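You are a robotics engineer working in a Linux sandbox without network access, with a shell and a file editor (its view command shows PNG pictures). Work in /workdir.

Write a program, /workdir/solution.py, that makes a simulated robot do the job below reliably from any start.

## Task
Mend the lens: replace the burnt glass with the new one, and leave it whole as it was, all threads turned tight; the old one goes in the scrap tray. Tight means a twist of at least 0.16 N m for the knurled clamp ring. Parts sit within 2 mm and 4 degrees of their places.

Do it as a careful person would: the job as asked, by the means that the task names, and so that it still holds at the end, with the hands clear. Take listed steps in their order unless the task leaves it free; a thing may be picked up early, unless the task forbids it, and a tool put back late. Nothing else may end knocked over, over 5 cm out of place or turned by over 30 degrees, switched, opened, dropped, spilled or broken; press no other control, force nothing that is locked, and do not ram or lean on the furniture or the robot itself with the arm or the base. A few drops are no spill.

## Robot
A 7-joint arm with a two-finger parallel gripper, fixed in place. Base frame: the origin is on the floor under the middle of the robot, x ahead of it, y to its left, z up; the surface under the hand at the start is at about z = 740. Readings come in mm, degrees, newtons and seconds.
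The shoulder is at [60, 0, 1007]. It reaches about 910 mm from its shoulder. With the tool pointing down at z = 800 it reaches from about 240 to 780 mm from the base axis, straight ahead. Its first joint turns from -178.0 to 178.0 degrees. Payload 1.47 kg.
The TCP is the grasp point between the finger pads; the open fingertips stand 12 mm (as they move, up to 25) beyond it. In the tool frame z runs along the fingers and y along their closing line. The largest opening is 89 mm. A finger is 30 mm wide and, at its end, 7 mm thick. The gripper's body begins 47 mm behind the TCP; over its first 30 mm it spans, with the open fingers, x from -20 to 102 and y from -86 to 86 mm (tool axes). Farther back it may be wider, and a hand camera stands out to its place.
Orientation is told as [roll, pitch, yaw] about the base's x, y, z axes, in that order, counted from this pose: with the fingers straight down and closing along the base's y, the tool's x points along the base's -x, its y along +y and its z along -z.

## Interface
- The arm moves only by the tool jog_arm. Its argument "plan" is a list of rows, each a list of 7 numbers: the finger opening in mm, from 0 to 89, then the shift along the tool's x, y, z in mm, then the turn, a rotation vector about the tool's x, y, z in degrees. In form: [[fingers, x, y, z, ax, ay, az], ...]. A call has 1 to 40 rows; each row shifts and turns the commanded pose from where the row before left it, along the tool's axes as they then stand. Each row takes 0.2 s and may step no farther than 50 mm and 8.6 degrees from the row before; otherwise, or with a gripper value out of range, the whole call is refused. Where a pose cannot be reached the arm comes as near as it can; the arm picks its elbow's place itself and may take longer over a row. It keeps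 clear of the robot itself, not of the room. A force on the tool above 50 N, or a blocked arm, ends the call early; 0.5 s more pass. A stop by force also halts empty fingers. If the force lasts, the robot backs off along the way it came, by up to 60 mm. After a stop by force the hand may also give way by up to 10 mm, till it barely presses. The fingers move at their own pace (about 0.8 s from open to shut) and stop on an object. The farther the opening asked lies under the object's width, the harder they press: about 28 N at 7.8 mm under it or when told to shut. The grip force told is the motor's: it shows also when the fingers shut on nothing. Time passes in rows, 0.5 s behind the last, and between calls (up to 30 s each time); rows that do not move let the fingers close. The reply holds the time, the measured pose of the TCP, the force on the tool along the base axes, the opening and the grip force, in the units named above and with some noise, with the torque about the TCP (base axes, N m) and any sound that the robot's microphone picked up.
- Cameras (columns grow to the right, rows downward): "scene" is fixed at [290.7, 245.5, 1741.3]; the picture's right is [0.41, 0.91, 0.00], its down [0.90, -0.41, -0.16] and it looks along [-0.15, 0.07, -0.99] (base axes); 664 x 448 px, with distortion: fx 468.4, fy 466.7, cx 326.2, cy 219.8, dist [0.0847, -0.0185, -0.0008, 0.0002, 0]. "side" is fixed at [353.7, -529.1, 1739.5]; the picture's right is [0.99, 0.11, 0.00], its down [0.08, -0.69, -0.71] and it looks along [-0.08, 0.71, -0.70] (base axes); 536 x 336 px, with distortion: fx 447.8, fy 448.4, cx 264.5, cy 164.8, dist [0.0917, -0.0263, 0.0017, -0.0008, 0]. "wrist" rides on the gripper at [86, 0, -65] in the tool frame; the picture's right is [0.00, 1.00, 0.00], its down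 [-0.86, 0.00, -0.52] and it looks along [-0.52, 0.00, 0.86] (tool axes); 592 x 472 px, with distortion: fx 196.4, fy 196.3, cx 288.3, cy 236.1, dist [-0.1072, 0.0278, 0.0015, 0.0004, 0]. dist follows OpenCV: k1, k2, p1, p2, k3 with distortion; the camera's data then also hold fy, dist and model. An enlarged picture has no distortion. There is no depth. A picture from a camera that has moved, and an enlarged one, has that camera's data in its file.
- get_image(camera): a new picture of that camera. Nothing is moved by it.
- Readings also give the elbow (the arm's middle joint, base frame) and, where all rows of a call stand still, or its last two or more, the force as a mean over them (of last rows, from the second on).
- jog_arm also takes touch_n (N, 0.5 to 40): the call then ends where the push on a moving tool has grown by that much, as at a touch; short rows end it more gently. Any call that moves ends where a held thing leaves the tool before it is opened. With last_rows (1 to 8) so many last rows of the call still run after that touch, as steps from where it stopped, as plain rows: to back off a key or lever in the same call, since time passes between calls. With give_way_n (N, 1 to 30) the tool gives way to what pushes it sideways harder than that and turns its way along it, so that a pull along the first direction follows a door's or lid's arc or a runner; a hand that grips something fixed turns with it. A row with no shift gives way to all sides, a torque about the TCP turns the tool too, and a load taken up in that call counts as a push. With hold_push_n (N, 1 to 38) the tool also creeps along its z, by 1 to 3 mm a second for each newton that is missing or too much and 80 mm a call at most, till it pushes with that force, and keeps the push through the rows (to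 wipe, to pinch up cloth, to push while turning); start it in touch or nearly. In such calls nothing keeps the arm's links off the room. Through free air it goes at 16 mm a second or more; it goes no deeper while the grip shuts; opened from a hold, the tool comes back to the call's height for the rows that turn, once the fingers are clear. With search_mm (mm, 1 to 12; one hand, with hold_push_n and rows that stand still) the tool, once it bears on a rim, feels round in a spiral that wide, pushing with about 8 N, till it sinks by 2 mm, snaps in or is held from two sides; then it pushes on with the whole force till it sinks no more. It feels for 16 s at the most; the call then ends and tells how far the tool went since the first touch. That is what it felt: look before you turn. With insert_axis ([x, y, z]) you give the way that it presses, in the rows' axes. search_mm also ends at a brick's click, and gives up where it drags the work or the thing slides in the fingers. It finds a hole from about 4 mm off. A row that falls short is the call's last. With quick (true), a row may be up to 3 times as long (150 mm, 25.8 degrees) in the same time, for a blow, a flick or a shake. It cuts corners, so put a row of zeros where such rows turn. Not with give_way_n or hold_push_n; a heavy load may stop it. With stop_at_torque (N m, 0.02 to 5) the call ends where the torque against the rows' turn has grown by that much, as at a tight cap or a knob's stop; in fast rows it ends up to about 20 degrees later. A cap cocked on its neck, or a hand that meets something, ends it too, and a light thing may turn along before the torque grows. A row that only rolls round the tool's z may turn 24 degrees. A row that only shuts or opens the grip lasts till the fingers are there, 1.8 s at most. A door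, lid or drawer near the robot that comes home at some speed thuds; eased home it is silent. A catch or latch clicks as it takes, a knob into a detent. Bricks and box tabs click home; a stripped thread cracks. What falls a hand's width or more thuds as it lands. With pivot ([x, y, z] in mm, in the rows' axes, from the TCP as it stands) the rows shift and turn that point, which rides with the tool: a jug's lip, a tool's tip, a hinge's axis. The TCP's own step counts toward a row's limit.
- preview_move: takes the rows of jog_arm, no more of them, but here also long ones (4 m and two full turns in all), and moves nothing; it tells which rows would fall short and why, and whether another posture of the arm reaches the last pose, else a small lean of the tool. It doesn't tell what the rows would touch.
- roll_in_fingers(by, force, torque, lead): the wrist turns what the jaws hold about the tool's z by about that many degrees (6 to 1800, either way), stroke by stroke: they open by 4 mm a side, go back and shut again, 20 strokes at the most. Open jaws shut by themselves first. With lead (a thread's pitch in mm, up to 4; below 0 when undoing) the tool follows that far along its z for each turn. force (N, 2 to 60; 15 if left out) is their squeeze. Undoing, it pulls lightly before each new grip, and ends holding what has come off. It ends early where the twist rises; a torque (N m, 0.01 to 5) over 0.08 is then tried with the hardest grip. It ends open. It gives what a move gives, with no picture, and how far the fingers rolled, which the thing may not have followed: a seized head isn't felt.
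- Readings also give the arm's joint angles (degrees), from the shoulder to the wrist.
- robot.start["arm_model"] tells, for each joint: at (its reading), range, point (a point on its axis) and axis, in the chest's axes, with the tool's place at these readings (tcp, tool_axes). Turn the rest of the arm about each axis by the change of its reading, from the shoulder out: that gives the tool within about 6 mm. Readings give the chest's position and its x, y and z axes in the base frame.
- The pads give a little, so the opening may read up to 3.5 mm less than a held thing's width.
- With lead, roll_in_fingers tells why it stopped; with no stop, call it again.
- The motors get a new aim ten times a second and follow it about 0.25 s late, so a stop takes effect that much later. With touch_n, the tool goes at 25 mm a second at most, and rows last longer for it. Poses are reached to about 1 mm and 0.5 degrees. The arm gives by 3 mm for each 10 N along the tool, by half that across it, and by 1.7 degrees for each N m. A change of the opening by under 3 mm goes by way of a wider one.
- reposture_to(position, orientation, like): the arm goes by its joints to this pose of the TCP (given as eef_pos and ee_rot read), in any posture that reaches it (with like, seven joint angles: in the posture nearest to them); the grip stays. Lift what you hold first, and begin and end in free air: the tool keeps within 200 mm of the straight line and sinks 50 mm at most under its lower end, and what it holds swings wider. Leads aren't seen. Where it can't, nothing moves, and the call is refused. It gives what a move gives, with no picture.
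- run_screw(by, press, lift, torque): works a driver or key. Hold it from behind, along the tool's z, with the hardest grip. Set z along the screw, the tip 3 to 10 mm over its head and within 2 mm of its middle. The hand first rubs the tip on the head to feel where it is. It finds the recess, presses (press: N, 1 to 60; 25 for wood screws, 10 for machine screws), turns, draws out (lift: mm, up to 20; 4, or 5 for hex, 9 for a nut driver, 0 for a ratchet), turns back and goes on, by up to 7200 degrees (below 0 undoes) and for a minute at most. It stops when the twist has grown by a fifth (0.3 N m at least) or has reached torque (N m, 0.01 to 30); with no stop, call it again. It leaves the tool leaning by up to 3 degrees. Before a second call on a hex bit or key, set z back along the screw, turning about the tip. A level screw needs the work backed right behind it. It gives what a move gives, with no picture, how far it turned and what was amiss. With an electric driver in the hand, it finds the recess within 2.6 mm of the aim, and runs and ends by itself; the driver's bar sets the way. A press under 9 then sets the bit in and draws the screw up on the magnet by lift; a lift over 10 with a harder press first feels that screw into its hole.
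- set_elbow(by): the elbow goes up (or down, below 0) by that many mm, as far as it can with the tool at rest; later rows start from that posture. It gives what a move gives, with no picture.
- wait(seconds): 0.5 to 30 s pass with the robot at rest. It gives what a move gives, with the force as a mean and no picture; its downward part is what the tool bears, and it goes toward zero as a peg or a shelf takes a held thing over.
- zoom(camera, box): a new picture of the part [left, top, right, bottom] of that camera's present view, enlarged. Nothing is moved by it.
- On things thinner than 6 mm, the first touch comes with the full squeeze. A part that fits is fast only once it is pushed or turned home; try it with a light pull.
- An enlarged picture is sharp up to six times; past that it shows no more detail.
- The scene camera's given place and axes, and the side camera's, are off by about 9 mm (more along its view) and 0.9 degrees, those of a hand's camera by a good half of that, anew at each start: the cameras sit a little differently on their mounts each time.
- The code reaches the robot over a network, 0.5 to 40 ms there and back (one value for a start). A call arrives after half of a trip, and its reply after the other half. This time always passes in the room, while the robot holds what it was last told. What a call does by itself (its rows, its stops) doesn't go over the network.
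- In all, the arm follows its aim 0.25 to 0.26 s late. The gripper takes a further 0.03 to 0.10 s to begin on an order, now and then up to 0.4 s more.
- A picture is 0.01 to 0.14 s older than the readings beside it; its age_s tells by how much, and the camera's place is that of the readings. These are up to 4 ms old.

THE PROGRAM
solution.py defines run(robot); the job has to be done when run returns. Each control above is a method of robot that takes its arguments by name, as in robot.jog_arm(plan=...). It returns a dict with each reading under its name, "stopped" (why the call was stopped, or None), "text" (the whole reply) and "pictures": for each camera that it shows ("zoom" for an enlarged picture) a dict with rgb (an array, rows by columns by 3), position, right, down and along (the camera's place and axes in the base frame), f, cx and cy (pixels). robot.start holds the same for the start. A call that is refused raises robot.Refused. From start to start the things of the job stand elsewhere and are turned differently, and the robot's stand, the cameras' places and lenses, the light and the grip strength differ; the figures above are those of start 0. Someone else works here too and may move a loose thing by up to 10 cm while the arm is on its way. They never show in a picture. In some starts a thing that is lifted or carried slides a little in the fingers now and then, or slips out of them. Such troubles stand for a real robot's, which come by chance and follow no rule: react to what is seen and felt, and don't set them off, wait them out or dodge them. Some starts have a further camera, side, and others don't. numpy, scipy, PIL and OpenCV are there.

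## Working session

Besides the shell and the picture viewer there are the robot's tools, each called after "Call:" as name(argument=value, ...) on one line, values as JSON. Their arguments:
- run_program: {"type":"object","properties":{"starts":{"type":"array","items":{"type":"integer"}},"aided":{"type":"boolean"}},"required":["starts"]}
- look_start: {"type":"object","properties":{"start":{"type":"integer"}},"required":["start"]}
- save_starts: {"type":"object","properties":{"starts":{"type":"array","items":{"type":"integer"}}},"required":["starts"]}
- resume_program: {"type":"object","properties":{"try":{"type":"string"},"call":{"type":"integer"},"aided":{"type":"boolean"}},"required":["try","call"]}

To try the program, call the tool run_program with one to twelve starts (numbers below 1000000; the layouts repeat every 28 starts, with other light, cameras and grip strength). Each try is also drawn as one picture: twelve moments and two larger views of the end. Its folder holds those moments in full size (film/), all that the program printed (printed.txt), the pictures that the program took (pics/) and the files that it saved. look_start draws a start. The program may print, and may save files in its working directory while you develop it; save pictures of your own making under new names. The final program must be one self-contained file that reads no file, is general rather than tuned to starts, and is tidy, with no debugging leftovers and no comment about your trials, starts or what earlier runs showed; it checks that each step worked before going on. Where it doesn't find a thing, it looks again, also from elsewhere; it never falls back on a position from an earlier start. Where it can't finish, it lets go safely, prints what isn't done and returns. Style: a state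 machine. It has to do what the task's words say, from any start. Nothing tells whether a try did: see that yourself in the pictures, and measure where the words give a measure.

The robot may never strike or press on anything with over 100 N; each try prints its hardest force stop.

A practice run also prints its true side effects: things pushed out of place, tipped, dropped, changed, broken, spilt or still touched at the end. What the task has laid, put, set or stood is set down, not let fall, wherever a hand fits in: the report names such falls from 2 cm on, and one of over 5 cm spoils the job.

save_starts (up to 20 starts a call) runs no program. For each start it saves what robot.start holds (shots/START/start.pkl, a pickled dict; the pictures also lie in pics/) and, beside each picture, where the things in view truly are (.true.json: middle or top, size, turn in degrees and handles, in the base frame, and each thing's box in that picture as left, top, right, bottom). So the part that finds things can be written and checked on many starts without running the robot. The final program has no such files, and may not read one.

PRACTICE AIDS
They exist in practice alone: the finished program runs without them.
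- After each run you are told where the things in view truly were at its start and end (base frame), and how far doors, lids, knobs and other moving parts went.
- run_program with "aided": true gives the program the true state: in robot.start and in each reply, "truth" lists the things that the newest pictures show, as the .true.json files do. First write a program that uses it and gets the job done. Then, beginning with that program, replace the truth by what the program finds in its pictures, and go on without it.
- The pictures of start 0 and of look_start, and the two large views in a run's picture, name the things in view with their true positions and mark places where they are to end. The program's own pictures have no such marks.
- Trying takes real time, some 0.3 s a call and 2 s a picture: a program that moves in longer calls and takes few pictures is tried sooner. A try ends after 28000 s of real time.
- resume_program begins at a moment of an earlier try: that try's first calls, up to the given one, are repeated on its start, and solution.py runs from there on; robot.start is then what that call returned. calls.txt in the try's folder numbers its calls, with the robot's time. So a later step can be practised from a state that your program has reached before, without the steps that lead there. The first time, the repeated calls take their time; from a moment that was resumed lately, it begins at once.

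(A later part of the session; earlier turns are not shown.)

View /workdir/mine/a.png

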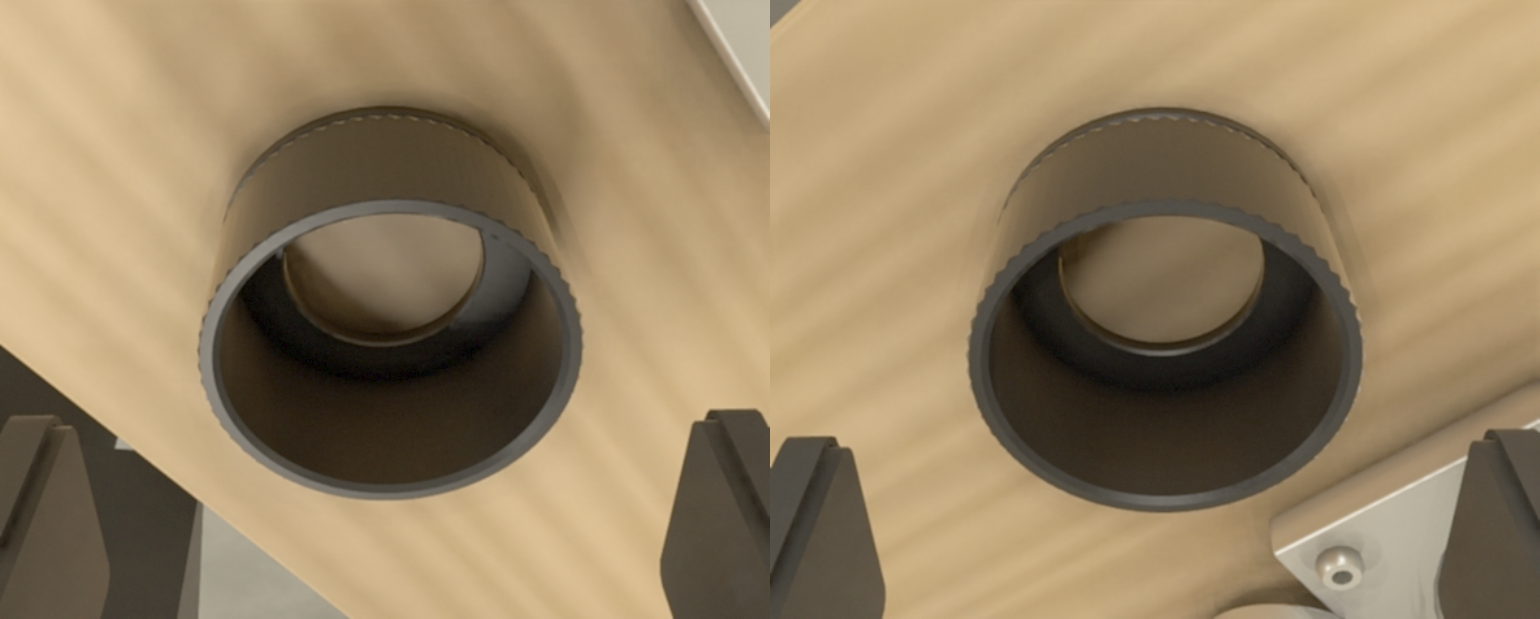

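```bash
cd /workdir/mine && wc -l p?.py && cat p1.py p2.py
```

```text
  134 p1.py
  316 p2.py
  408 p3.py
  590 p4.py
 1448 total
"""Replaces the burnt cover glass of the scan lens.

The hand camera is first calibrated on the lens itself. Every part is then found by fitting
its rims to enlarged pictures: where it lies, how it sits in the fingers and how it ends up.
Lengths are in mm, angles in degrees, forces in N and torques in N m, all in the base frame.
"""
from collections import Counter
from contextlib import suppress
from dataclasses import dataclass
from enum import Enum, auto
from functools import lru_cache
from itertools import chain, product

import cv2
import numpy as np
from scipy.ndimage import maximum_filter1d
from scipy.optimize import least_squares
from scipy.spatial.transform import Rotation

UP = np.array([0.0, 0.0, 1.0])
NOMINAL_BENCH = 740.0


@dataclass(frozen=True)
class Part:
    """A round part. Its own origin is the middle of its top face, and z runs up its axis."""
    name: str
    radius: float
    height: float
    seat: float      # height of its top over the bench when the lens is whole
    sunk: float      # how far it has to rise from there to be clear of the lens
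    bite: float      # how far the fingertips reach down its side
    waist: float     # how far down the middle of its outer wall lies
    walls: tuple     # its body, as tubes: (inner radius, outer radius, low z, high z)
    rims: tuple      # its round edges: (radius, z, weight)

    @property
    def is_glass(self):
        """A glass is the same either way up."""
        return self.walls == CELL_WALLS


PANE_DEPTH = 6.0
CELL_WALLS = ((19.5, 23.0, -15.0, 0.0),)
CELL_RIMS = ((23.0, -0.5, 1.0), (19.5, -0.5, 1.0), (23.0, -14.5, 0.3), (19.5, -14.5, 0.3))
NEW_GLASS = Part("new glass", 23.0, 15.0, 81.0, 5.0, 8.5, 7.5, CELL_WALLS, CELL_RIMS)
OLD_GLASS = Part("burnt glass", 23.0, 15.0, 81.0, 5.0, 8.5, 7.5, CELL_WALLS, CELL_RIMS)
THRUST_RING = Part("thrust ring", 23.0, 15.0, 91.0, 5.0, 8.0, 5.0,
                   ((16.0, 23.0, -10.0, 0.0), (16.0, 19.0, -15.0, -10.0)),
                   ((23.1, -0.6, 1.0), (16.1, -0.6, 1.0), (23.2, -9.5, 1.0), (16.1, -14.5, 1.0),
                    (19.0, -14.5, 0.5)))
CLAMP_RING = Part("clamp ring", 30.0, 32.0, 95.0, 28.0, 21.0, 16.0,
                  ((17.5, 30.0, -4.0, 0.0), (27.0, 30.0, -32.0, -4.0)),
                  ((29.9, -0.5, 1.0), (17.9, -0.5, 1.0), (30.2, -31.5, 0.3), (27.0, -31.5, 0.3)))


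def unit(v):
    return v / np.linalg.norm(v, axis=-1, keepdims=True)


def heading(angle):
    return np.array([np.cos(np.radians(angle)), np.sin(np.radians(angle)), 0.0])


def turn(rotvec):
    return Rotation.from_rotvec(rotvec, degrees=True).as_matrix()


def angle_between(a, b):
    return np.degrees(np.arccos(np.clip(a @ b, -1.0, 1.0)))


def across(axis):
    """Two unit vectors at right angles to an axis and to each other."""
    first = unit(np.cross(axis, np.eye(3)[np.argmin(np.abs(axis))]))
    return first, np.cross(axis, first)


def spokes(axis, count):
    """Unit vectors evenly spread round an axis."""
    first, second = across(axis)
    theta = np.linspace(0, 2 * np.pi, count, endpoint=False)[:, None]
    return np.cos(theta) * first + np.sin(theta) * second


def swing(a, b):
    """The shortest turn that takes one unit vector to another."""
    normal = np.cross(a, b)
    size = np.linalg.norm(normal)
    return turn(angle_between(a, b) * (normal / size if size > 1e-9 else across(a)[0]))


# ---------------------------------------------------------------------------- pictures

class Picture:
    """A picture and its camera. mount: the camera's shift and turn from its given pose."""

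    def __init__(self, data, mount=np.zeros(6)):
        self.rgb = np.asarray(data["rgb"], np.float32)
        self.size = np.array(self.rgb.shape[1::-1])
        self.focal = np.array([data["f"], data.get("fy") or data["f"]], float)
        self.middle = np.array([data["cx"], data["cy"]], float)
        self.distortion = data.get("dist")
        self.given_place = np.array(data["position"], float)
        self.given_axes = np.array([data["right"], data["down"], data["along"]], float).T
        self.remount(mount)

    def remount(self, mount):
        self.place = self.given_place + self.given_axes @ mount[:3]
        self.axes = self.given_axes @ turn(mount[3:])

    def project(self, points):
        ray = (points - self.place) @ self.axes
        flat = ray[..., :2] / np.maximum(ray[..., 2:], 1e-3)
        if self.distortion is not None:
            k1, k2, p1, p2, k3 = self.distortion
            x, y = np.moveaxis(np.clip(flat, -2.5, 2.5), -1, 0)
            r2 = x * x + y * y
            gain = 1 + r2 * (k1 + r2 * (k2 + r2 * k3))
            flat = np.stack([x * gain + 2 * p1 * x * y + p2 * (r2 + 2 * x * x),
                             y * gain + p1 * (r2 + 2 * y * y) + 2 * p2 * x * y], -1)
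        return flat * self.focal + self.middle

    def shows(self, pixels, margin=1.0):
        return ((pixels >= margin) & (pixels <= self.size - 1 - margin)).all(-1)

    def pixels_per_mm(self, point):
        return self.focal[0] / ((point - self.place) @ self.axes[:, 2])


def sample(image, pixels):
    pixels = pixels.astype(np.float32)
    return cv2.remap(image, pixels[..., 0], pixels[..., 1], cv2.INTER_LINEAR,
                     borderMode=cv2.BORDER_REPLICATE)


# ---------------------------------------------------------------------------- colours from above

def log_colours(rgb):
    """Redness, yellowness and brightness, as logarithms, so that a colour cast only shifts them."""
    logs = np.log(rgb + 4.0)
    return np.stack([logs[..., 0] - logs[..., 1], logs[..., 1] - logs[..., 2], logs[..., 1]], -1)


def bench_colour(picture):
    """The colour of the wooden bench in a wide picture."""
    colours = log_colours(picture.rgb[::3, ::3]).reshape(-1, 3)
    red, yellow, bright = colours.T
    warm = colours[(red > 0.08) & (red < 0.5) & (yellow > 0.22) & (yellow < 0.8) & (bright > 3.8)]
    if len(warm) < 50:
        return np.array([0.25, 0.42, 4.75])
    return np.median(warm[warm[:, 1] >= np.percentile(warm[:, 1], 40)], axis=0)


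class TopView:
    """A picture redrawn as seen from straight above on a level plane, sorted by colour."""

    def __init__(self, picture, middle, half, z, step=2.0, wood=None, hidden=None):
        self.step, self.z = step, z
        ticks = np.arange(-half, half + step / 2, step)
        x, y = np.meshgrid(middle[0] + ticks, middle[1] + ticks)
        self.points = np.stack([x, y, np.full_like(x, z)], -1)
        pixels = picture.project(self.points)
        self.seen = picture.shows(pixels) & ((self.points - picture.place) @ picture.axes[:, 2] > 20)
        if hidden is not None:
            self.seen &= sample(hidden, pixels) == 0
        wood = bench_colour(picture) if wood is None else wood
        red, yellow, self.bright = np.moveaxis(log_colours(sample(picture.rgb, pixels)) - wood, -1, 0)
        self.greyness = np.clip(-(0.2 * red + 0.32 * yellow) / 0.142, 0, 1) * (np.abs(red + 0.1) < 0.3)
        self.wood = self.seen & (np.abs(red) < 0.1) & (np.abs(yellow) < 0.15)
        self.grey = self.seen & (self.greyness > 0.55)
        self.red = self.seen & (red > 0.45)
        self.green = self.seen & (red < -0.6)
        self.greenish = self.seen & (red < -0.4)
        self.dark = self.seen & (self.bright < -0.45) & (red < 0.3)

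    def ring_mean(self, values, inner, outer):
        """At every place, the mean of the values between two radii round it."""
        reach = int(np.ceil(outer / self.step))
        radius = np.hypot(*np.mgrid[-reach:reach + 1, -reach:reach + 1]) * self.step
        kernel = ((radius >= inner) & (radius <= outer)).astype(np.float32)
        return cv2.filter2D(values.astype(np.float32), -1, kernel / kernel.sum(),
                            borderType=cv2.BORDER_CONSTANT)

    def peaks(self, score, least, count=4, apart=25.0):
        """The places of the best scores, as (score, point), the best first."""
        score, found = score.copy(), []
        while len(found) < count and score.max() >= least:
            index = np.unravel_index(score.argmax(), score.shape)
            found.append((float(score[index]), self.points[index]))
            score[np.linalg.norm(self.points - self.points[index], axis=-1) < apart] = -np.inf
        return found

    def best_rectangle(self, inside, outside, size, near, reach, border=10.0):
        """The rectangle of that size, near a point, which best has `inside` within and `outside` round it.

        Gives its score (2 at best), its middle and the heading of its first side.
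        """
        half = np.array(size) / 2
        cells, spare = int((np.linalg.norm(half) + border) / self.step) + 1, int(reach / self.step)
        dy, dx = np.mgrid[-cells:cells + 1, -cells:cells + 1] * self.step
        middle = tuple((near - self.points[0, 0])[:2] / self.step)
        patches = [cv2.getRectSubPix(values.astype(np.float32), (2 * (cells + spare) + 1,) * 2, middle)
                   for values in (inside, outside)]
        best = (-np.inf, None, None)
        for angle in np.arange(0, 90 if size[0] == size[1] else 180, 1.5):
            cos, sin, _ = heading(angle)
            beyond = np.maximum(np.abs(dx * cos + dy * sin) - half[0], np.abs(dy * cos - dx * sin) - half[1])
            within = np.clip(0.5 - beyond / self.step, 0, 1)
            score = sum(cv2.matchTemplate(patch, (zone / zone.sum()).astype(np.float32), cv2.TM_CCORR)
                        for patch, zone in zip(patches, (within, (1 - within) * (beyond <= border))))
            row, column = np.unravel_index(score.argmax(), score.shape)
            if score[row, column] > best[0]:
                shift = (np.array([column, row]) - spare) * self.step
                best = (float(score[row, column]), np.append(near[:2] + shift, self.z), angle)
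        return best


def spot_lens(picture, bench):
    """Places that look like the lens's top: a black ring round green and the amber of burnt glass."""
    z = bench + CLAMP_RING.seat
    along = picture.axes[:, 2]
    if along[2] > -0.2:
        return []
    view = TopView(picture, picture.place + along * (z - picture.place[2]) / along[2], 600, z, step=1.5)
    amber = view.seen & (view.greyness < 0.45) & ~view.greenish & ~view.red & (view.bright > -0.7)
    score = (view.ring_mean(view.dark, 20, 28) ** 2
             * np.minimum(view.ring_mean(amber, 0, 15) / 0.25, 1)
             * np.minimum(0.3 + view.ring_mean(view.greenish, 0, 19) / 0.15, 1))
    return view.peaks(score, 0.3)


# ---------------------------------------------------------------------------- fitting rims

@dataclass
class Pose:
    """Where a part is: the middle of its top face and its axis, with how well pictures bear it out."""
    centre: np.ndarray
    axis: np.ndarray
    support: float = 0.0

    @property
    def tilt(self):
        return angle_between(self.axis, UP)


def middle_of(part, pose):
    return pose.centre - part.height / 2 * pose.axis


def half_height(part, axis):
    return part.radius * np.hypot(axis[0], axis[1]) + part.height / 2 * abs(axis[2])


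def foot_of(part, pose):
    """The point under a part's middle that is level with its lowest edge."""
    return middle_of(part, pose) - half_height(part, pose.axis) * UP


def resting(part, foot, axis):
    """The pose of a part with that foot and axis."""
    return Pose(foot + half_height(part, axis) * UP + part.height / 2 * axis, axis)


def ways_to_lie(part, foot):
    """Sets of poses that a part may have come to rest in: upright, upside down, leaning and on its side."""
    def tilted(tilt, count):
        return [resting(part, foot, turn(tilt * spoke) @ UP) for spoke in spokes(UP, count)]

    ups = (1,) if part.is_glass else (1, -1)
    flat = [[resting(part, foot + lift * UP, up * UP) for lift in (0, 7)] + tilted(90 - 75 * up, 8) for up in ups]
    leaning = [tilted(90 - 55 * up, 10) + tilted(90 - 30 * up, 14) for up in ups]
    return flat + [tilted(90, 24)] + leaning


def is_edge_on(part, pose, eye):
    """Whether a part is seen so nearly from its side that any straight edge would pass for its rims."""
    return abs(unit(eye - middle_of(part, pose)) @ pose.axis) < 0.3


def outline(part, pose, eye, count=60):
    """The part's edges that an eye sees: offsets from its centre, tangents and weights."""
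    frame = np.stack([*across(pose.axis), pose.axis], 1)
    eye = (eye - pose.centre) @ frame
    theta = np.linspace(0, 2 * np.pi, count, endpoint=False)
    cos, sin, zero = np.cos(theta), np.sin(theta), np.zeros(count)
    points = [np.stack([r * cos, r * sin, zero + z], 1) for r, z, _ in part.rims]
    tangents = [np.stack([-sin, cos, zero], 1)] * len(part.rims)
    weights = [zero + (weight if eye[2] > -part.height / 2 else 1.0) for _, _, weight in part.rims]
    off_axis = np.hypot(eye[0], eye[1])
    for _, outer, low, high in part.walls:
        if off_axis > 2 * outer:
            z = np.arange(low + 1.5, high - 1, 2.5)
            for side in (-1, 1):
                angle = np.arctan2(eye[1], eye[0]) + side * np.arccos(outer / off_axis)
                points.append(np.stack([0 * z + outer * np.cos(angle), 0 * z + outer * np.sin(angle), z], 1))
                tangents.append(np.tile(UP, (len(z), 1)))
                weights.append(0 * z + 0.3)
    points, tangents, weights = map(np.concatenate, (points, tangents, weights))
    rays = points[:, None] + unit(eye - points)[:, None] * np.arange(1.5, 66, 1.5)[:, None]
    radius, z = np.hypot(rays[..., 0], rays[..., 1]), rays[..., 2]
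    free = np.ones(len(points), bool)
    for inner, outer, low, high in part.walls:
        free &= ~((radius > inner + 0.3) & (radius < outer - 0.3) & (z > low + 0.2) & (z < high - 0.4)).any(1)
    return points[free] @ frame.T, tangents[free] @ frame.T, weights[free]


def image_normals(picture, points, tangents):
    pixels = picture.project(points)
    along = picture.project(points + 0.1 * tangents) - pixels
    return pixels, unit(along + 1e-9)[:, ::-1] * [1, -1]


def contrast_image(picture, scale, blur):
    """The picture with its dark tones lifted, so that edges count alike in light and shade."""
    image = np.sqrt(picture.rgb + 4.0) * 16
    if scale < 1:
        image = cv2.resize(image, None, fx=scale, fy=scale, interpolation=cv2.INTER_AREA)
    return cv2.GaussianBlur(image, (0, 0), blur)


def slide_match(picture, part, guesses, reach):
    """Slides each guessed pose over its level plane to where its outline best meets edges."""
    scale = min(1.0, 1.4 / picture.pixels_per_mm(guesses[0].centre))
    image = contrast_image(picture, scale, 0.8)
    gx, gy = (cv2.Sobel(image, -1, *order, ksize=3) / 8 for order in ((1, 0), (0, 1)))
    strength = np.array([np.linalg.norm(gx * np.cos(a) + gy * np.sin(a), axis=2)
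                         for a in np.arange(8) * np.pi / 8])
    strength = np.maximum(strength - 0.6 * np.roll(strength, 4, axis=0), 0)
    strength = strength / (strength + 8.0)
    span = int(reach * scale * picture.pixels_per_mm(guesses[0].centre)) + 1
    pad = 2 * span + 1
    strength = np.pad(strength, ((0, 0), (pad, pad), (pad, pad)))
    results = []
    for guess in guesses:
        offsets, tangents, weights = outline(part, guess, picture.place, 48)
        pixels, normals = image_normals(picture, guess.centre + offsets, tangents)
        corners = np.round((pixels + 0.5) * scale - 0.5).astype(int) + pad - span
        corners = np.clip(corners, 0, np.array(strength.shape[:0:-1]) - pad)
        channels = np.round(np.arctan2(normals[:, 1], normals[:, 0]) * 8 / np.pi).astype(int) % 8
        total = np.zeros((pad, pad), np.float32)
        for (x, y), channel, weight in zip(corners, channels, weights):
            total += weight * strength[channel, y:y + pad, x:x + pad]
        row, column = np.unravel_index(total.argmax(), total.shape)
        pixel = picture.project(guess.centre) + (np.array([column, row]) - span) / scale
        ray = picture.axes @ np.append((pixel - picture.middle) / picture.focal, 1)
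        centre = picture.place + ray * (guess.centre[2] - picture.place[2]) / ray[2]
        results.append(Pose(centre, guess.axis, total.max() / weights.sum()))
    return sorted(results, key=lambda pose: -pose.support)


class Edges:
    """The edges of a picture nearest to a part's outline, within `reach` mm of it."""

    def __init__(self, picture, image, part, pose, reach):
        offsets, tangents, weights = outline(part, pose, picture.place)
        pixels, normals = image_normals(picture, pose.centre + offsets, tangents)
        self.picture, self.offsets, self.normals = picture, offsets, normals
        self.scale = picture.pixels_per_mm(pose.centre)
        steps = np.arange(-1, 1.001, 0.5 / max(reach * self.scale, 1.5))
        shifts = (np.arange(len(steps) + 4) - (len(steps) + 3) / 2) * 0.5
        colours = sample(image, pixels[:, None] + shifts[:, None] * normals[:, None])
        slope = np.linalg.norm(colours[:, 2:] - colours[:, :-2], axis=2)
        shifts, rows = shifts[1:-1], np.arange(len(pixels))
        crest = (slope[:, 1:-1] >= slope[:, :-2]) & (slope[:, 1:-1] >= slope[:, 2:])
        k = (slope[:, 1:-1] * crest * (1 - 0.4 * (shifts[1:-1] / shifts[-1]) ** 2)).argmax(1) + 1
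        before, peak, after = slope[rows, k - 1], slope[rows, k], slope[rows, k + 1]
        shift = shifts[k] + np.clip(0.25 * (before - after) / np.minimum(before - 2 * peak + after, -1e-6), -0.5, 0.5)
        self.pixels = pixels + shift[:, None] * normals
        clear = np.clip((peak - 2.0) / 8.0, 0, 1) * crest[rows, k - 1] * picture.shows(pixels, 3)
        self.weights = weights * clear
        self.support = (self.weights * (np.abs(shift) < max(0.35 * self.scale, 0.8))).sum() / weights.sum()

    def misses(self, centre, rotation=np.eye(3)):
        """How far, in mm, the outline at that pose lies from the edges."""
        gap = self.picture.project(centre + self.offsets @ rotation.T) - self.pixels
        return (gap * self.normals).sum(1) / self.scale * self.weights


def refine(picture, part, pose, level):
    """The pose, near the given one, whose outline lies on the picture's edges. level: its axis stays as it is."""
    image = contrast_image(picture, 1, 0.9)
    for reach in (1.5, 1.0, 0.7, 0.5):
        edges = Edges(picture, image, part, pose, reach)
        hinges = np.array(across(pose.axis)) * (not level)

        def misses(x):
            return np.append(edges.misses(pose.centre + x[:3], turn(x[3:] @ hinges)), 0.02 * x)

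        x = least_squares(misses, np.zeros(5), loss="cauchy", f_scale=0.25 * reach, max_nfev=12).x
        pose = Pose(pose.centre + x[:3], turn(x[3:] @ hinges) @ pose.axis)
    pose.support = Edges(picture, image, part, pose, 0.6).support
    return pose


def fit_part(picture, part, guesses, reach, level=False):
    """The best pose of a part in an enlarged picture, from guesses that are up to `reach` mm off."""
    guesses = [guess for guess in guesses if not is_edge_on(part, guess, picture.place)] or guesses[:1]
    matches = [slide_match(picture, part, [match], 3)[0] for match in slide_match(picture, part, guesses, reach)[:3]]
    poses = [refine(picture, part, match, level) for match in matches]
    for pose in poses:
        pose.support *= not is_edge_on(part, pose, picture.place)
    return max(poses, key=lambda pose: pose.support)


def face_colours(picture, part, pose, radii, depth=0.0):
    """The colours, as log_colours gives them, along circles on the end of a part that faces the camera."""
    middle = middle_of(part, pose)
    facing = pose.axis * np.sign((picture.place - middle) @ pose.axis)
    points = middle + (part.height / 2 - depth) * facing + np.multiply.outer(radii, spokes(facing, 36))
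    return log_colours(sample(picture.rgb, picture.project(points))).reshape(-1, 3)


def looks_like(part, picture, pose, unknown):
    """Whether the thing at that pose has the colours of the part. unknown: it might be the other glass."""
    inner, outer, _, _ = part.walls[0 if (picture.place - pose.centre) @ pose.axis > 0 else -1]
    rim = np.median(face_colours(picture, part, pose, (inner + outer) / 2 + np.array([-0.5, 0.5])), axis=0)
    if part is THRUST_RING:
        return rim[0] < -0.3
    if part is CLAMP_RING:
        return abs(rim[0]) < 0.3 and rim[2] < 4.8
    red, yellow, _ = (face_colours(picture, part, pose, [7, 9, 11], PANE_DEPTH) - rim).T
    amber = np.percentile(red * (yellow > 0.15) * (red < 0.45), 65)
    right_pane = amber > 0.13 if part is OLD_GLASS else amber < 0.16
    return abs(rim[0]) < 0.3 and rim[2] > 4.3 and (right_pane or not unknown)


def solve_mount(pictures, poses, top):
    """The hand camera's error on its mount, and the lens's top, from views of the clamp ring.

    poses: the ring as fitted in each picture alone. top: the height of the ring, as it was felt.
    """
    images = [contrast_image(picture, 1, 0.9) for picture in pictures]
    x = np.concatenate([np.zeros(6), np.mean([pose.centre for pose in poses], axis=0)])
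    for reach in (0.7, 1.0, 0.7):
        edges = [Edges(picture, image, CLAMP_RING, pose, reach)
                 for picture, image, pose in zip(pictures, images, poses)]

        def misses(x):
            for picture in pictures:
                picture.remount(x[:6])
            return np.concatenate([e.misses(x[6:]) for e in edges] + [x[:3] / 10, x[3:6] / 0.8, 10 * (x[8:] - top)])

        x = least_squares(misses, x).x
        x = least_squares(misses, x, loss="soft_l1", f_scale=0.15).x
        misses(x)
        poses = [Pose(x[6:], UP)] * len(pictures)
    support = np.mean([Edges(picture, image, CLAMP_RING, poses[0], 0.6).support
                       for picture, image in zip(pictures, images)])
    return x[:6], Pose(x[6:], UP, support)
```

```bash
cd /workdir/mine && cat p3.py
```

```text
# ---------------------------------------------------------------------------- the arm

POINTING_DOWN = np.diag([-1.0, 1.0, -1.0])
CAMERA_PLACE = np.array([86.3, 0.0, -65.4])
CAMERA_AXES = np.array([[0, 1, 0], [-0.856, 0, -0.517], [-0.517, 0, 0.856]]).T
WIDEST = 89.0
YAW_RANGE = (-330.0, -25.0)   # the hand's yaw that the last joint allows, from the arm's own heading


def tip_length(opening):
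    """How far the fingertips stand beyond the TCP."""
    return np.interp(opening, [0, 30, 46, 60, 70, 89], [24.5, 25.3, 23.8, 21.4, 18.9, 12.5])


@lru_cache(maxsize=None)
def hand_blocks(opening):
    """The hand as blocks of points in the tool frame: fingers, links, body, wrist and camera."""
    gap, tip = opening / 2, tip_length(opening)
    fingers = [((-15, gap, tip - 14), (15, gap + 7.5, tip), 4),
               ((-15, gap, tip - 38), (15, gap + 14, tip - 14), 7),
               ((-19, gap - 3, -47), (19, gap + 28, tip - 38), 10),
               ((-20, gap - 10, -100), (20, gap / 2 + 64, -47), 14)]
    mirrored = [((low[0], -high[1], low[2]), (high[0], -low[1], high[2]), step) for low, high, step in fingers]
    body = [((-40, -62, -190), (40, 62, -68), 25), ((-75, -75, -320), (75, 75, -190), 45),
            ((60, -20, -110), (104, 20, -47), 15)]
    return [np.stack(np.meshgrid(*(np.linspace(a, b, int((b - a) / step) + 2) for a, b in zip(low, high))),
                     -1).reshape(-1, 3) for low, high, step in fingers + mirrored + body]


def part_points(part, pose):
    """Points all over a part's outside."""
    return np.concatenate([pose.centre + z * pose.axis + r * spokes(pose.axis, 24)
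                           for inner, outer, low, high in part.walls for r in (inner, outer) for z in (low, high)])


def hand_axes(yaw, lean=np.eye(3)):
    return turn(yaw * UP) @ lean @ POINTING_DOWN


def grip_pose(part, pose, yaw, angle, bite):
    """The tool pose that holds a part across its width, with the hand at that angle from the part's top.

    The pads meet the part's axis where they stay clear of the bench, both now and when it is set down.
    """
    closing = heading(yaw + 90)
    closing = unit(closing - (closing @ pose.axis) * pose.axis + 1e-9)
    axes = np.stack([np.cross(pose.axis, closing), closing, -pose.axis], 1) @ turn([0, angle, 0])
    depth, aside, back = (np.interp(abs(angle), (0, 30, 90, 120, 150, 180), values) for values in (
        (bite, bite - 1, part.waist, 4.2, 7, 3.5), (0, -6, 0, 15, 6, 0), (0, 0, 10, 3.5, 0, 0)))
    on_pad = np.array([np.sign(angle) * aside, 0, tip_length(2 * part.radius) - back])
    return pose.centre - depth * pose.axis - axes @ on_pad, axes


class Halt(Exception):
    """The job cannot go on."""


class Blocked(Exception):
    """The arm was stopped on its way."""


class Dropped(Exception):
    """The part in hand has left the fingers."""


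class Arm:
    """Moves the hand in the base frame and takes its pictures."""

    def __init__(self, robot):
        self.robot = robot
        model = robot.start["arm_model"]
        joints, tcp = np.array(model["point"]), np.array(model["tcp"])
        self.shoulder = np.array(robot.start["chest position"]) + joints[1]
        self.span = np.linalg.norm(joints[3] - joints[1]) + np.linalg.norm(joints[5] - joints[3])
        self.wrist_back = abs((joints[5] - tcp) @ model["axis"][6])
        self.wrist_aside = np.sqrt(np.sum((joints[5] - tcp) ** 2) - self.wrist_back ** 2)
        self.camera = robot.start["pictures"]["wrist"]
        self.mount = np.zeros(6)
        self.opening = WIDEST
        self.held = None     # the part in the fingers
        self.hold = None     # its pose in the tool frame
        self.read(robot.start)

    def read(self, reply):
        self.reply = reply
        self.place = np.array(reply["eef_pos"], float)
        self.axes = Rotation.from_euler("xyz", reply["ee_rot"], degrees=True).as_matrix() @ POINTING_DOWN
        self.force = np.array(reply.get("mean force", reply["contact_force"]), float)
        return reply

    def bearing(self, place):
        return np.degrees(np.arctan2(place[1] - self.shoulder[1], place[0] - self.shoulder[0]))

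    def split(self, place, axes, near=-180.0):
        """A tool orientation as a yaw, on the turn nearest `near` from the arm's heading, and a lean."""
        level = swing(-axes[:, 2], UP) @ axes
        yaw = np.degrees(np.arctan2(-level[1, 0], -level[0, 0]))
        yaw += 360 * np.round((self.bearing(place) + near - yaw) / 360)
        return yaw, turn(-yaw * UP) @ axes @ POINTING_DOWN

    @property
    def yaw(self):
        return self.split(self.place, self.axes, -180 - self.reply["joint angles"][6])[0]

    def yaws(self, place, step=15.0):
        """The yaws that the hand can take at a place, the nearest to its present one first."""
        low, high = self.bearing(place) + np.array(YAW_RANGE)
        yaws = self.yaw + step * np.arange(-int(360 / step), int(360 / step) + 1)
        return sorted(yaws[(yaws >= low) & (yaws <= high)], key=lambda yaw: abs(yaw - self.yaw))

    def can_lean(self, place, axes, most):
        """Whether the hand leans by no more than that, and where it leans far, to a side that suits the wrist."""
        lean = angle_between(-axes[:, 2], UP)
        yaw = self.split(place, axes)[0] - self.bearing(place)
        outward = angle_between(unit(axes[:2, 2] + 1e-9), heading(self.bearing(place))[:2])
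        return YAW_RANGE[0] - 5 < yaw < YAW_RANGE[1] + 5 and lean < most and (lean < 42 or 35 < outward < 88)

    def spare_reach(self, place, axes):
        """By how much the arm is longer than a tool pose needs."""
        along = axes[:, 2]
        inward = self.shoulder - (place - self.wrist_back * along)
        aside = unit(inward - (inward @ along) * along)
        return self.span - 4 - np.linalg.norm(inward - self.wrist_aside * aside)

    def line(self, start, end, stride=30.0, sweep=8.0):
        """The tool poses from one (place, axes) to another, never turning through the wrist's stop."""
        here = np.allclose(start[1], self.axes)
        yaw0, lean0 = self.split(*start, self.yaw - self.bearing(start[0]) if here else -180.0)
        yaw1, lean1 = self.split(*end)
        tilt = Rotation.from_matrix(lean0.T @ lean1).as_rotvec(degrees=True)
        count = int(max(np.linalg.norm(end[0] - start[0]) / stride,
                        (abs(yaw1 - yaw0) + np.linalg.norm(tilt)) / sweep)) + 1
        return [(start[0] + s * (end[0] - start[0]), hand_axes(yaw0 + s * (yaw1 - yaw0), lean0 @ turn(s * tilt)))
                for s in np.arange(1, count + 1) / count]

    def jog(self, rows, **options):
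        """Runs rows of shift and turn at the present opening. Gives the reason if they were stopped."""
        for first in range(0, len(rows), 40):
            plan = [[float(self.opening), *map(float, row)] for row in rows[first:first + 40]]
            stopped = self.read(self.robot.jog_arm(plan=plan, **options))["stopped"]
            if self.held is not None and not self.grips(self.held):
                self.held = None
                raise Dropped()
            if stopped:
                return stopped
        return None

    def follow(self, poses, rest=0, **options):
        rows, (place, axes) = [], (self.place, self.axes)
        for next_place, next_axes in poses:
            rotvec = Rotation.from_matrix(axes.T @ next_axes).as_rotvec(degrees=True)
            rows.append(np.concatenate([axes.T @ (next_place - place), rotvec]))
            place, axes = next_place, next_axes
        return self.jog(rows + [np.zeros(6)] * rest, **options)

    def move(self, place, axes=None, stride=30.0, **options):
        end = (place, self.axes if axes is None else axes)
        return self.follow(self.line((self.place, self.axes), end, stride), **options)

    def settle(self, place, axes, within=0.5, tries=6):
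        """Moves to a pose and corrects until what lies between the fingertips is that near to its aim."""
        for attempt in range(tries):
            miss = self.place - place + 18 * (self.axes[:, 2] - axes[:, 2])
            if (np.linalg.norm(miss[:2]) < within and abs(miss[2]) < 0.3 + within
                    and angle_between(self.axes[:, 0], axes[:, 0]) < 1):
                break
            self.move(place, axes, stride=10)
            within += 0.02 * attempt

    def feel(self, shift, force=3.0, stride=1.0):
        """Moves by a shift until the hand meets something. Tells whether it did."""
        count = int(np.linalg.norm(shift) / stride) + 1
        return self.jog([np.append(self.axes.T @ shift / count, np.zeros(3))] * count, touch_n=force) is not None

    def set_opening(self, opening):
        self.held = None
        if opening != self.opening:
            self.opening = opening
            self.jog([np.zeros(6)] * 2)

    def grips(self, part):
        return -4 < self.reply["grip_width"] - 2 * part.radius < 3 and self.reply["grip_force"] > 5

    def close_on(self, part, pose):
        """Shuts the fingers on a part at that pose. Tells whether they hold it."""
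        self.opening = 0.0
        self.jog([np.zeros(6)] * 4)
        if self.grips(part):
            self.held = part
            self.note_hold(pose)
        return self.held is not None

    def note_hold(self, pose):
        self.hold = Pose(self.axes.T @ (pose.centre - self.place), self.axes.T @ pose.axis)

    def held_pose(self):
        return Pose(self.place + self.axes @ self.hold.centre, self.axes @ self.hold.axis)

    def pose_to_hold_at(self, centre, yaw, axis=UP):
        """The tool pose that has the part in hand at that centre and axis."""
        axes = swing(hand_axes(yaw) @ self.hold.axis, axis) @ hand_axes(yaw)
        return centre - axes @ self.hold.centre, axes

    def load_points(self, place, axes):
        return part_points(self.held, Pose(place + axes @ self.hold.centre, axes @ self.hold.axis))

    def anchored(self, data):
        """A hand camera picture, placed by the TCP reading so that both tell of the same frame."""
        axes = np.array([data["right"], data["down"], data["along"]]).T
        return Picture({**data, "position": self.place + axes @ CAMERA_AXES.T @ CAMERA_PLACE}, self.mount)

    def wide(self):
        """A whole picture from the hand, and the mask of what the hand and its load cover in it."""
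        picture = self.anchored(self.robot.get_image(camera="wrist")["pictures"]["wrist"])
        blocks = [self.place + block @ self.axes.T for block in hand_blocks(round(self.reply["grip_width"]))[:-1]]
        if self.held is not None:
            blocks.append(self.load_points(self.place, self.axes))
        mask = np.zeros(picture.rgb.shape[:2], np.uint8)
        for block in blocks:
            ahead = block[(block - picture.place) @ picture.axes[:, 2] > 10]
            if len(ahead) > 2:
                cv2.fillConvexPoly(mask, cv2.convexHull(picture.project(ahead).astype(np.int32)), 255)
        return picture, cv2.dilate(mask, np.ones((9, 9), np.uint8))

    def zoom(self, point, radius):
        """An enlarged picture of what lies within a radius of a point."""
        right, down, along = (self.axes @ CAMERA_AXES).T
        view = self.anchored({**self.camera, "right": right, "down": down, "along": along})
        half = view.size / view.size[1] * max(radius * view.pixels_per_mm(point), view.size[1] / 12)
        half = np.minimum(half, view.size / 2)
        middle = np.clip(view.project(point), half, view.size - half)
        box = [int(value) for value in (*(middle - half), *(middle + half))]
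        return self.anchored(self.robot.zoom(camera="wrist", box=box)["pictures"]["zoom"])


# ---------------------------------------------------------------------------- the bench

PLATE_SIZE, PLATE_TOP = (110.0, 110.0), 8.0
PAD_SIZE, PAD_TOP = (80.0, 80.0), 8.0
TRAY_SIZE, TRAY_TOP, TRAY_FLOOR = (130.0, 100.0), 25.0, 4.0
CARD_LENGTH, CARD_TOP, CARD_DEPTH, CARD_LEAN = 420.0, 265.0, 195.0, 26.0
BARREL = ((46.0, 22.0), (38.0, 56.0), (33.0, 63.0), (27.0, 71.0))   # radius and top of each step
COLLAR_TOP = BARREL[-1][1]
MAP_HALF = 480.0


@dataclass
class Rectangle:
    middle: np.ndarray
    angle: float
    size: tuple

    def local(self, points):
        return (points - self.middle) @ np.stack([heading(self.angle), heading(self.angle + 90)], 1)

    def outside(self, points):
        """How far points lie outside of it, seen from above; below zero within."""
        return (np.abs(self.local(points)) - np.array(self.size) / 2).max(-1)


class Bench:
    """What is known to stand on the bench."""

    def __init__(self, top):
        self.z = top[2] - CLAMP_RING.seat
        self.lens = np.array([top[0], top[1], self.z])
        self.plate = self.card = self.tray = self.pad = None
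        self.parts = {part: self.seat(part) for part in (OLD_GLASS, THRUST_RING, CLAMP_RING)}
        self.grid = self.bare = None
        self.blocked = []    # places that looked bare but were not

    def seat(self, part):
        return Pose(self.lens + part.seat * UP, UP)

    def grounded(self, part, pose, eye):
        """A pose that all but rests squarely on the bench, slid along the line of sight until it does."""
        axis = min((UP, -UP, unit(pose.axis * [1, 1, 0] + 1e-9)), key=lambda axis: angle_between(axis, pose.axis))
        middle = middle_of(part, pose)
        rise = middle[2] - half_height(part, axis) - self.z
        in_tray = self.tray is not None and self.tray.outside(middle) < 0
        if abs(rise) > 4.5 or angle_between(axis, pose.axis) > 3 or in_tray:
            return pose
        middle = middle - rise * (middle - eye) / (middle - eye)[2]
        return Pose(middle + part.height / 2 * axis, axis)

    def view(self, picture, hidden=None, height=0.0):
        return TopView(picture, self.lens, MAP_HALF, self.z + height, hidden=hidden)

    def update(self, picture, hidden):
        """Adds what a wide picture shows of the bare bench and of the large things on it."""
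        view = self.view(picture, hidden)
        self.grid = view.points
        self.bare = view.wood if self.bare is None else np.where(view.seen, view.wood, self.bare)
        self.card = self.card or self.spot_card(view)
        view = self.view(picture, hidden, PLATE_TOP)
        if self.plate is None:
            score, _, angle = view.best_rectangle(view.grey, view.wood, PLATE_SIZE, self.lens, 0)
            self.plate = Rectangle(self.lens, angle, PLATE_SIZE) if score > 1.1 else None
        rubber = view.dark & view.grey
        likeness = view.ring_mean(rubber, 0, 38) * view.ring_mean(view.wood, 58, 66)
        likeness *= self.before_card(view.points) & (np.linalg.norm(view.points - self.lens, axis=-1) > 70)
        for _, near in view.peaks(likeness, 0.3, count=2, apart=60):
            score, middle, angle = view.best_rectangle(rubber, view.wood, PAD_SIZE, near, 16)
            if score > 1.5:
                self.pad = Rectangle(middle, angle, PAD_SIZE)
                break
        self.update_tray(picture, hidden)

    def update_tray(self, picture, hidden):
        """Looks for the tray: it stands where the picture is red at the height of both its foot and its rim."""
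        foot, rim = (self.view(picture, hidden, height) for height in (1, TRAY_TOP - 1))
        red = foot.red & rim.red
        other = (foot.seen & ~foot.red) | (rim.seen & ~rim.red)
        unknown = 0.5 * ~(red | other)
        for _, near in rim.peaks(rim.ring_mean(red, 0, 60), 0.3, count=1):
            score, middle, angle = rim.best_rectangle(red + unknown, other + unknown, TRAY_SIZE, near, 30)
            if score > 1.55:
                self.tray = Rectangle(middle, angle, TRAY_SIZE)

    def spot_card(self, view):
        """The instruction card's ground plan, from the line where its white foot meets the wood."""
        paper = (view.grey & (view.bright > 0)).astype(np.float32)
        wood = view.wood.astype(np.float32)
        along, behind = np.meshgrid(np.arange(-380, 381, 4.0), np.arange(40, 190, 2.0))
        origin = (self.lens - view.points[0, 0])[:2]
        best = (0.5, None)
        for angle in np.arange(0, 360, 1.5):
            cos, sin, _ = heading(angle)
            offsets = np.stack([behind * cos - along * sin, behind * sin + along * cos], -1)
            cells = (origin + offsets) / view.step
            foot = sample(paper, cells)[3:] * sample(wood, cells)[:-3]
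            score = cv2.blur(foot, (int(CARD_LENGTH / 4), 1), borderType=cv2.BORDER_CONSTANT)
            score = score[:-1] + score[1:]
            row, column = np.unravel_index(score.argmax(), score.shape)
            if score[row, column] > best[0]:
                middle = self.lens + np.append(offsets[row + 2, column], 0) + CARD_DEPTH / 2 * heading(angle)
                best = (score[row, column], Rectangle(middle, angle, (CARD_DEPTH, CARD_LENGTH)))
        return best[1]

    def before_card(self, points):
        """Which points are neither under the card nor in the strip where it shows in pictures."""
        if self.card is None:
            return np.ones(points.shape[:-1], bool)
        behind, aside = np.moveaxis(self.card.local(points), -1, 0)
        behind = behind + CARD_DEPTH / 2
        return (behind < 0) | (np.abs(aside) > CARD_LENGTH / 2 + 0.5 * behind)

    def clearance(self, points, skip=()):
        """The distance of each point from the nearest thing on the bench but the parts to skip."""
        z = points[:, 2] - self.z
        gaps = [z]
        from_lens = np.linalg.norm((points - self.lens)[:, :2], axis=1)
        gaps += [np.maximum(from_lens - radius, z - top) for radius, top in BARREL]
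        if self.plate is not None:
            screws = np.linalg.norm(np.abs(self.plate.local(points)) - 44, axis=1) - 5.5
            gaps += [np.maximum(self.plate.outside(points), z - PLATE_TOP), np.maximum(screws, z - PLATE_TOP - 6)]
        if self.pad is not None:
            gaps.append(np.maximum(self.pad.outside(points), z - PAD_TOP))
        if self.tray is not None:
            outside = self.tray.outside(points)
            gaps += [np.maximum(np.abs(outside + 2) - 5, z - TRAY_TOP), np.maximum(outside, z - TRAY_FLOOR)]
        if self.card is not None:
            behind = self.card.local(points)[:, 0] + CARD_DEPTH / 2
            slope = np.array([np.sin(np.radians(CARD_LEAN)), -np.cos(np.radians(CARD_LEAN))])
            gaps.append(np.max([z * slope[0] + behind * slope[1], self.card.outside(points), z - CARD_TOP], axis=0) - 4)
        for part, pose in self.parts.items():
            if part not in skip:
                along = (points - pose.centre) @ pose.axis
                aside = np.linalg.norm(points - pose.centre - along[:, None] * pose.axis, axis=1)
                gaps.append(np.maximum(aside - part.radius, np.abs(along + part.height / 2) - part.height / 2))
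        return np.min(gaps, axis=0)

    def bare_spots(self, part):
        """Places to set a part down: roomy, far from the bench's edge and near the lens. The best first."""
        bare = cv2.morphologyEx(self.bare.astype(np.uint8), cv2.MORPH_CLOSE, np.ones((3, 3), np.uint8))
        bare = cv2.morphologyEx(bare, cv2.MORPH_OPEN, np.ones((5, 5), np.uint8))
        room = 2.0 * cv2.distanceTransform(bare, cv2.DIST_L2, 5)[::5, ::5]
        points = self.grid[::5, ::5]
        for thing in (self.tray, self.pad, self.card):
            if thing is not None:
                room = np.minimum(room, thing.outside(points))
        for other, pose in self.parts.items():
            if other is not part:
                room = np.minimum(room, np.linalg.norm((points - pose.centre)[..., :2], axis=-1) - other.radius - 15)
        for point in self.blocked:
            room = np.minimum(room, np.linalg.norm((points - point)[..., :2], axis=-1))
        score = np.minimum(room, 75) - 0.2 * np.linalg.norm(points - self.lens, axis=-1)
        roomy = (room > part.radius + 12) & self.before_card(points)
        return points[roomy][np.argsort(-score[roomy])]

    def spot_part(self, part, picture, hidden=None):
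        """Places on the bench where a wide picture shows something like that part."""
        view = self.view(picture, hidden, part.height + 2)
        if part is THRUST_RING:
            score = 2 * view.ring_mean(view.green, 0, 24)
        elif part is CLAMP_RING:
            score = view.ring_mean(view.dark, 0, 30) - view.ring_mean(view.dark, 45, 52)
            if self.pad is not None:
                score[self.pad.outside(view.points) < -15] *= 0.5
        else:
            rim = view.seen * view.greyness * np.clip(view.bright + 0.6, 0, 0.8) / 0.8
            score = 2.5 * (view.ring_mean(rim, 19, 23.5) - 0.6 * view.ring_mean(rim, 10, 16)
                           - 0.6 * view.ring_mean(rim, 27, 32))
        steep = unit(picture.place - view.points)[..., 2] > 0.45
        score *= steep & self.before_card(view.points) & (view.ring_mean(view.wood, 30, 90) > 0.1)
        return [np.append(point[:2], self.z) for _, point in view.peaks(score, 0.3, apart=40)]
```

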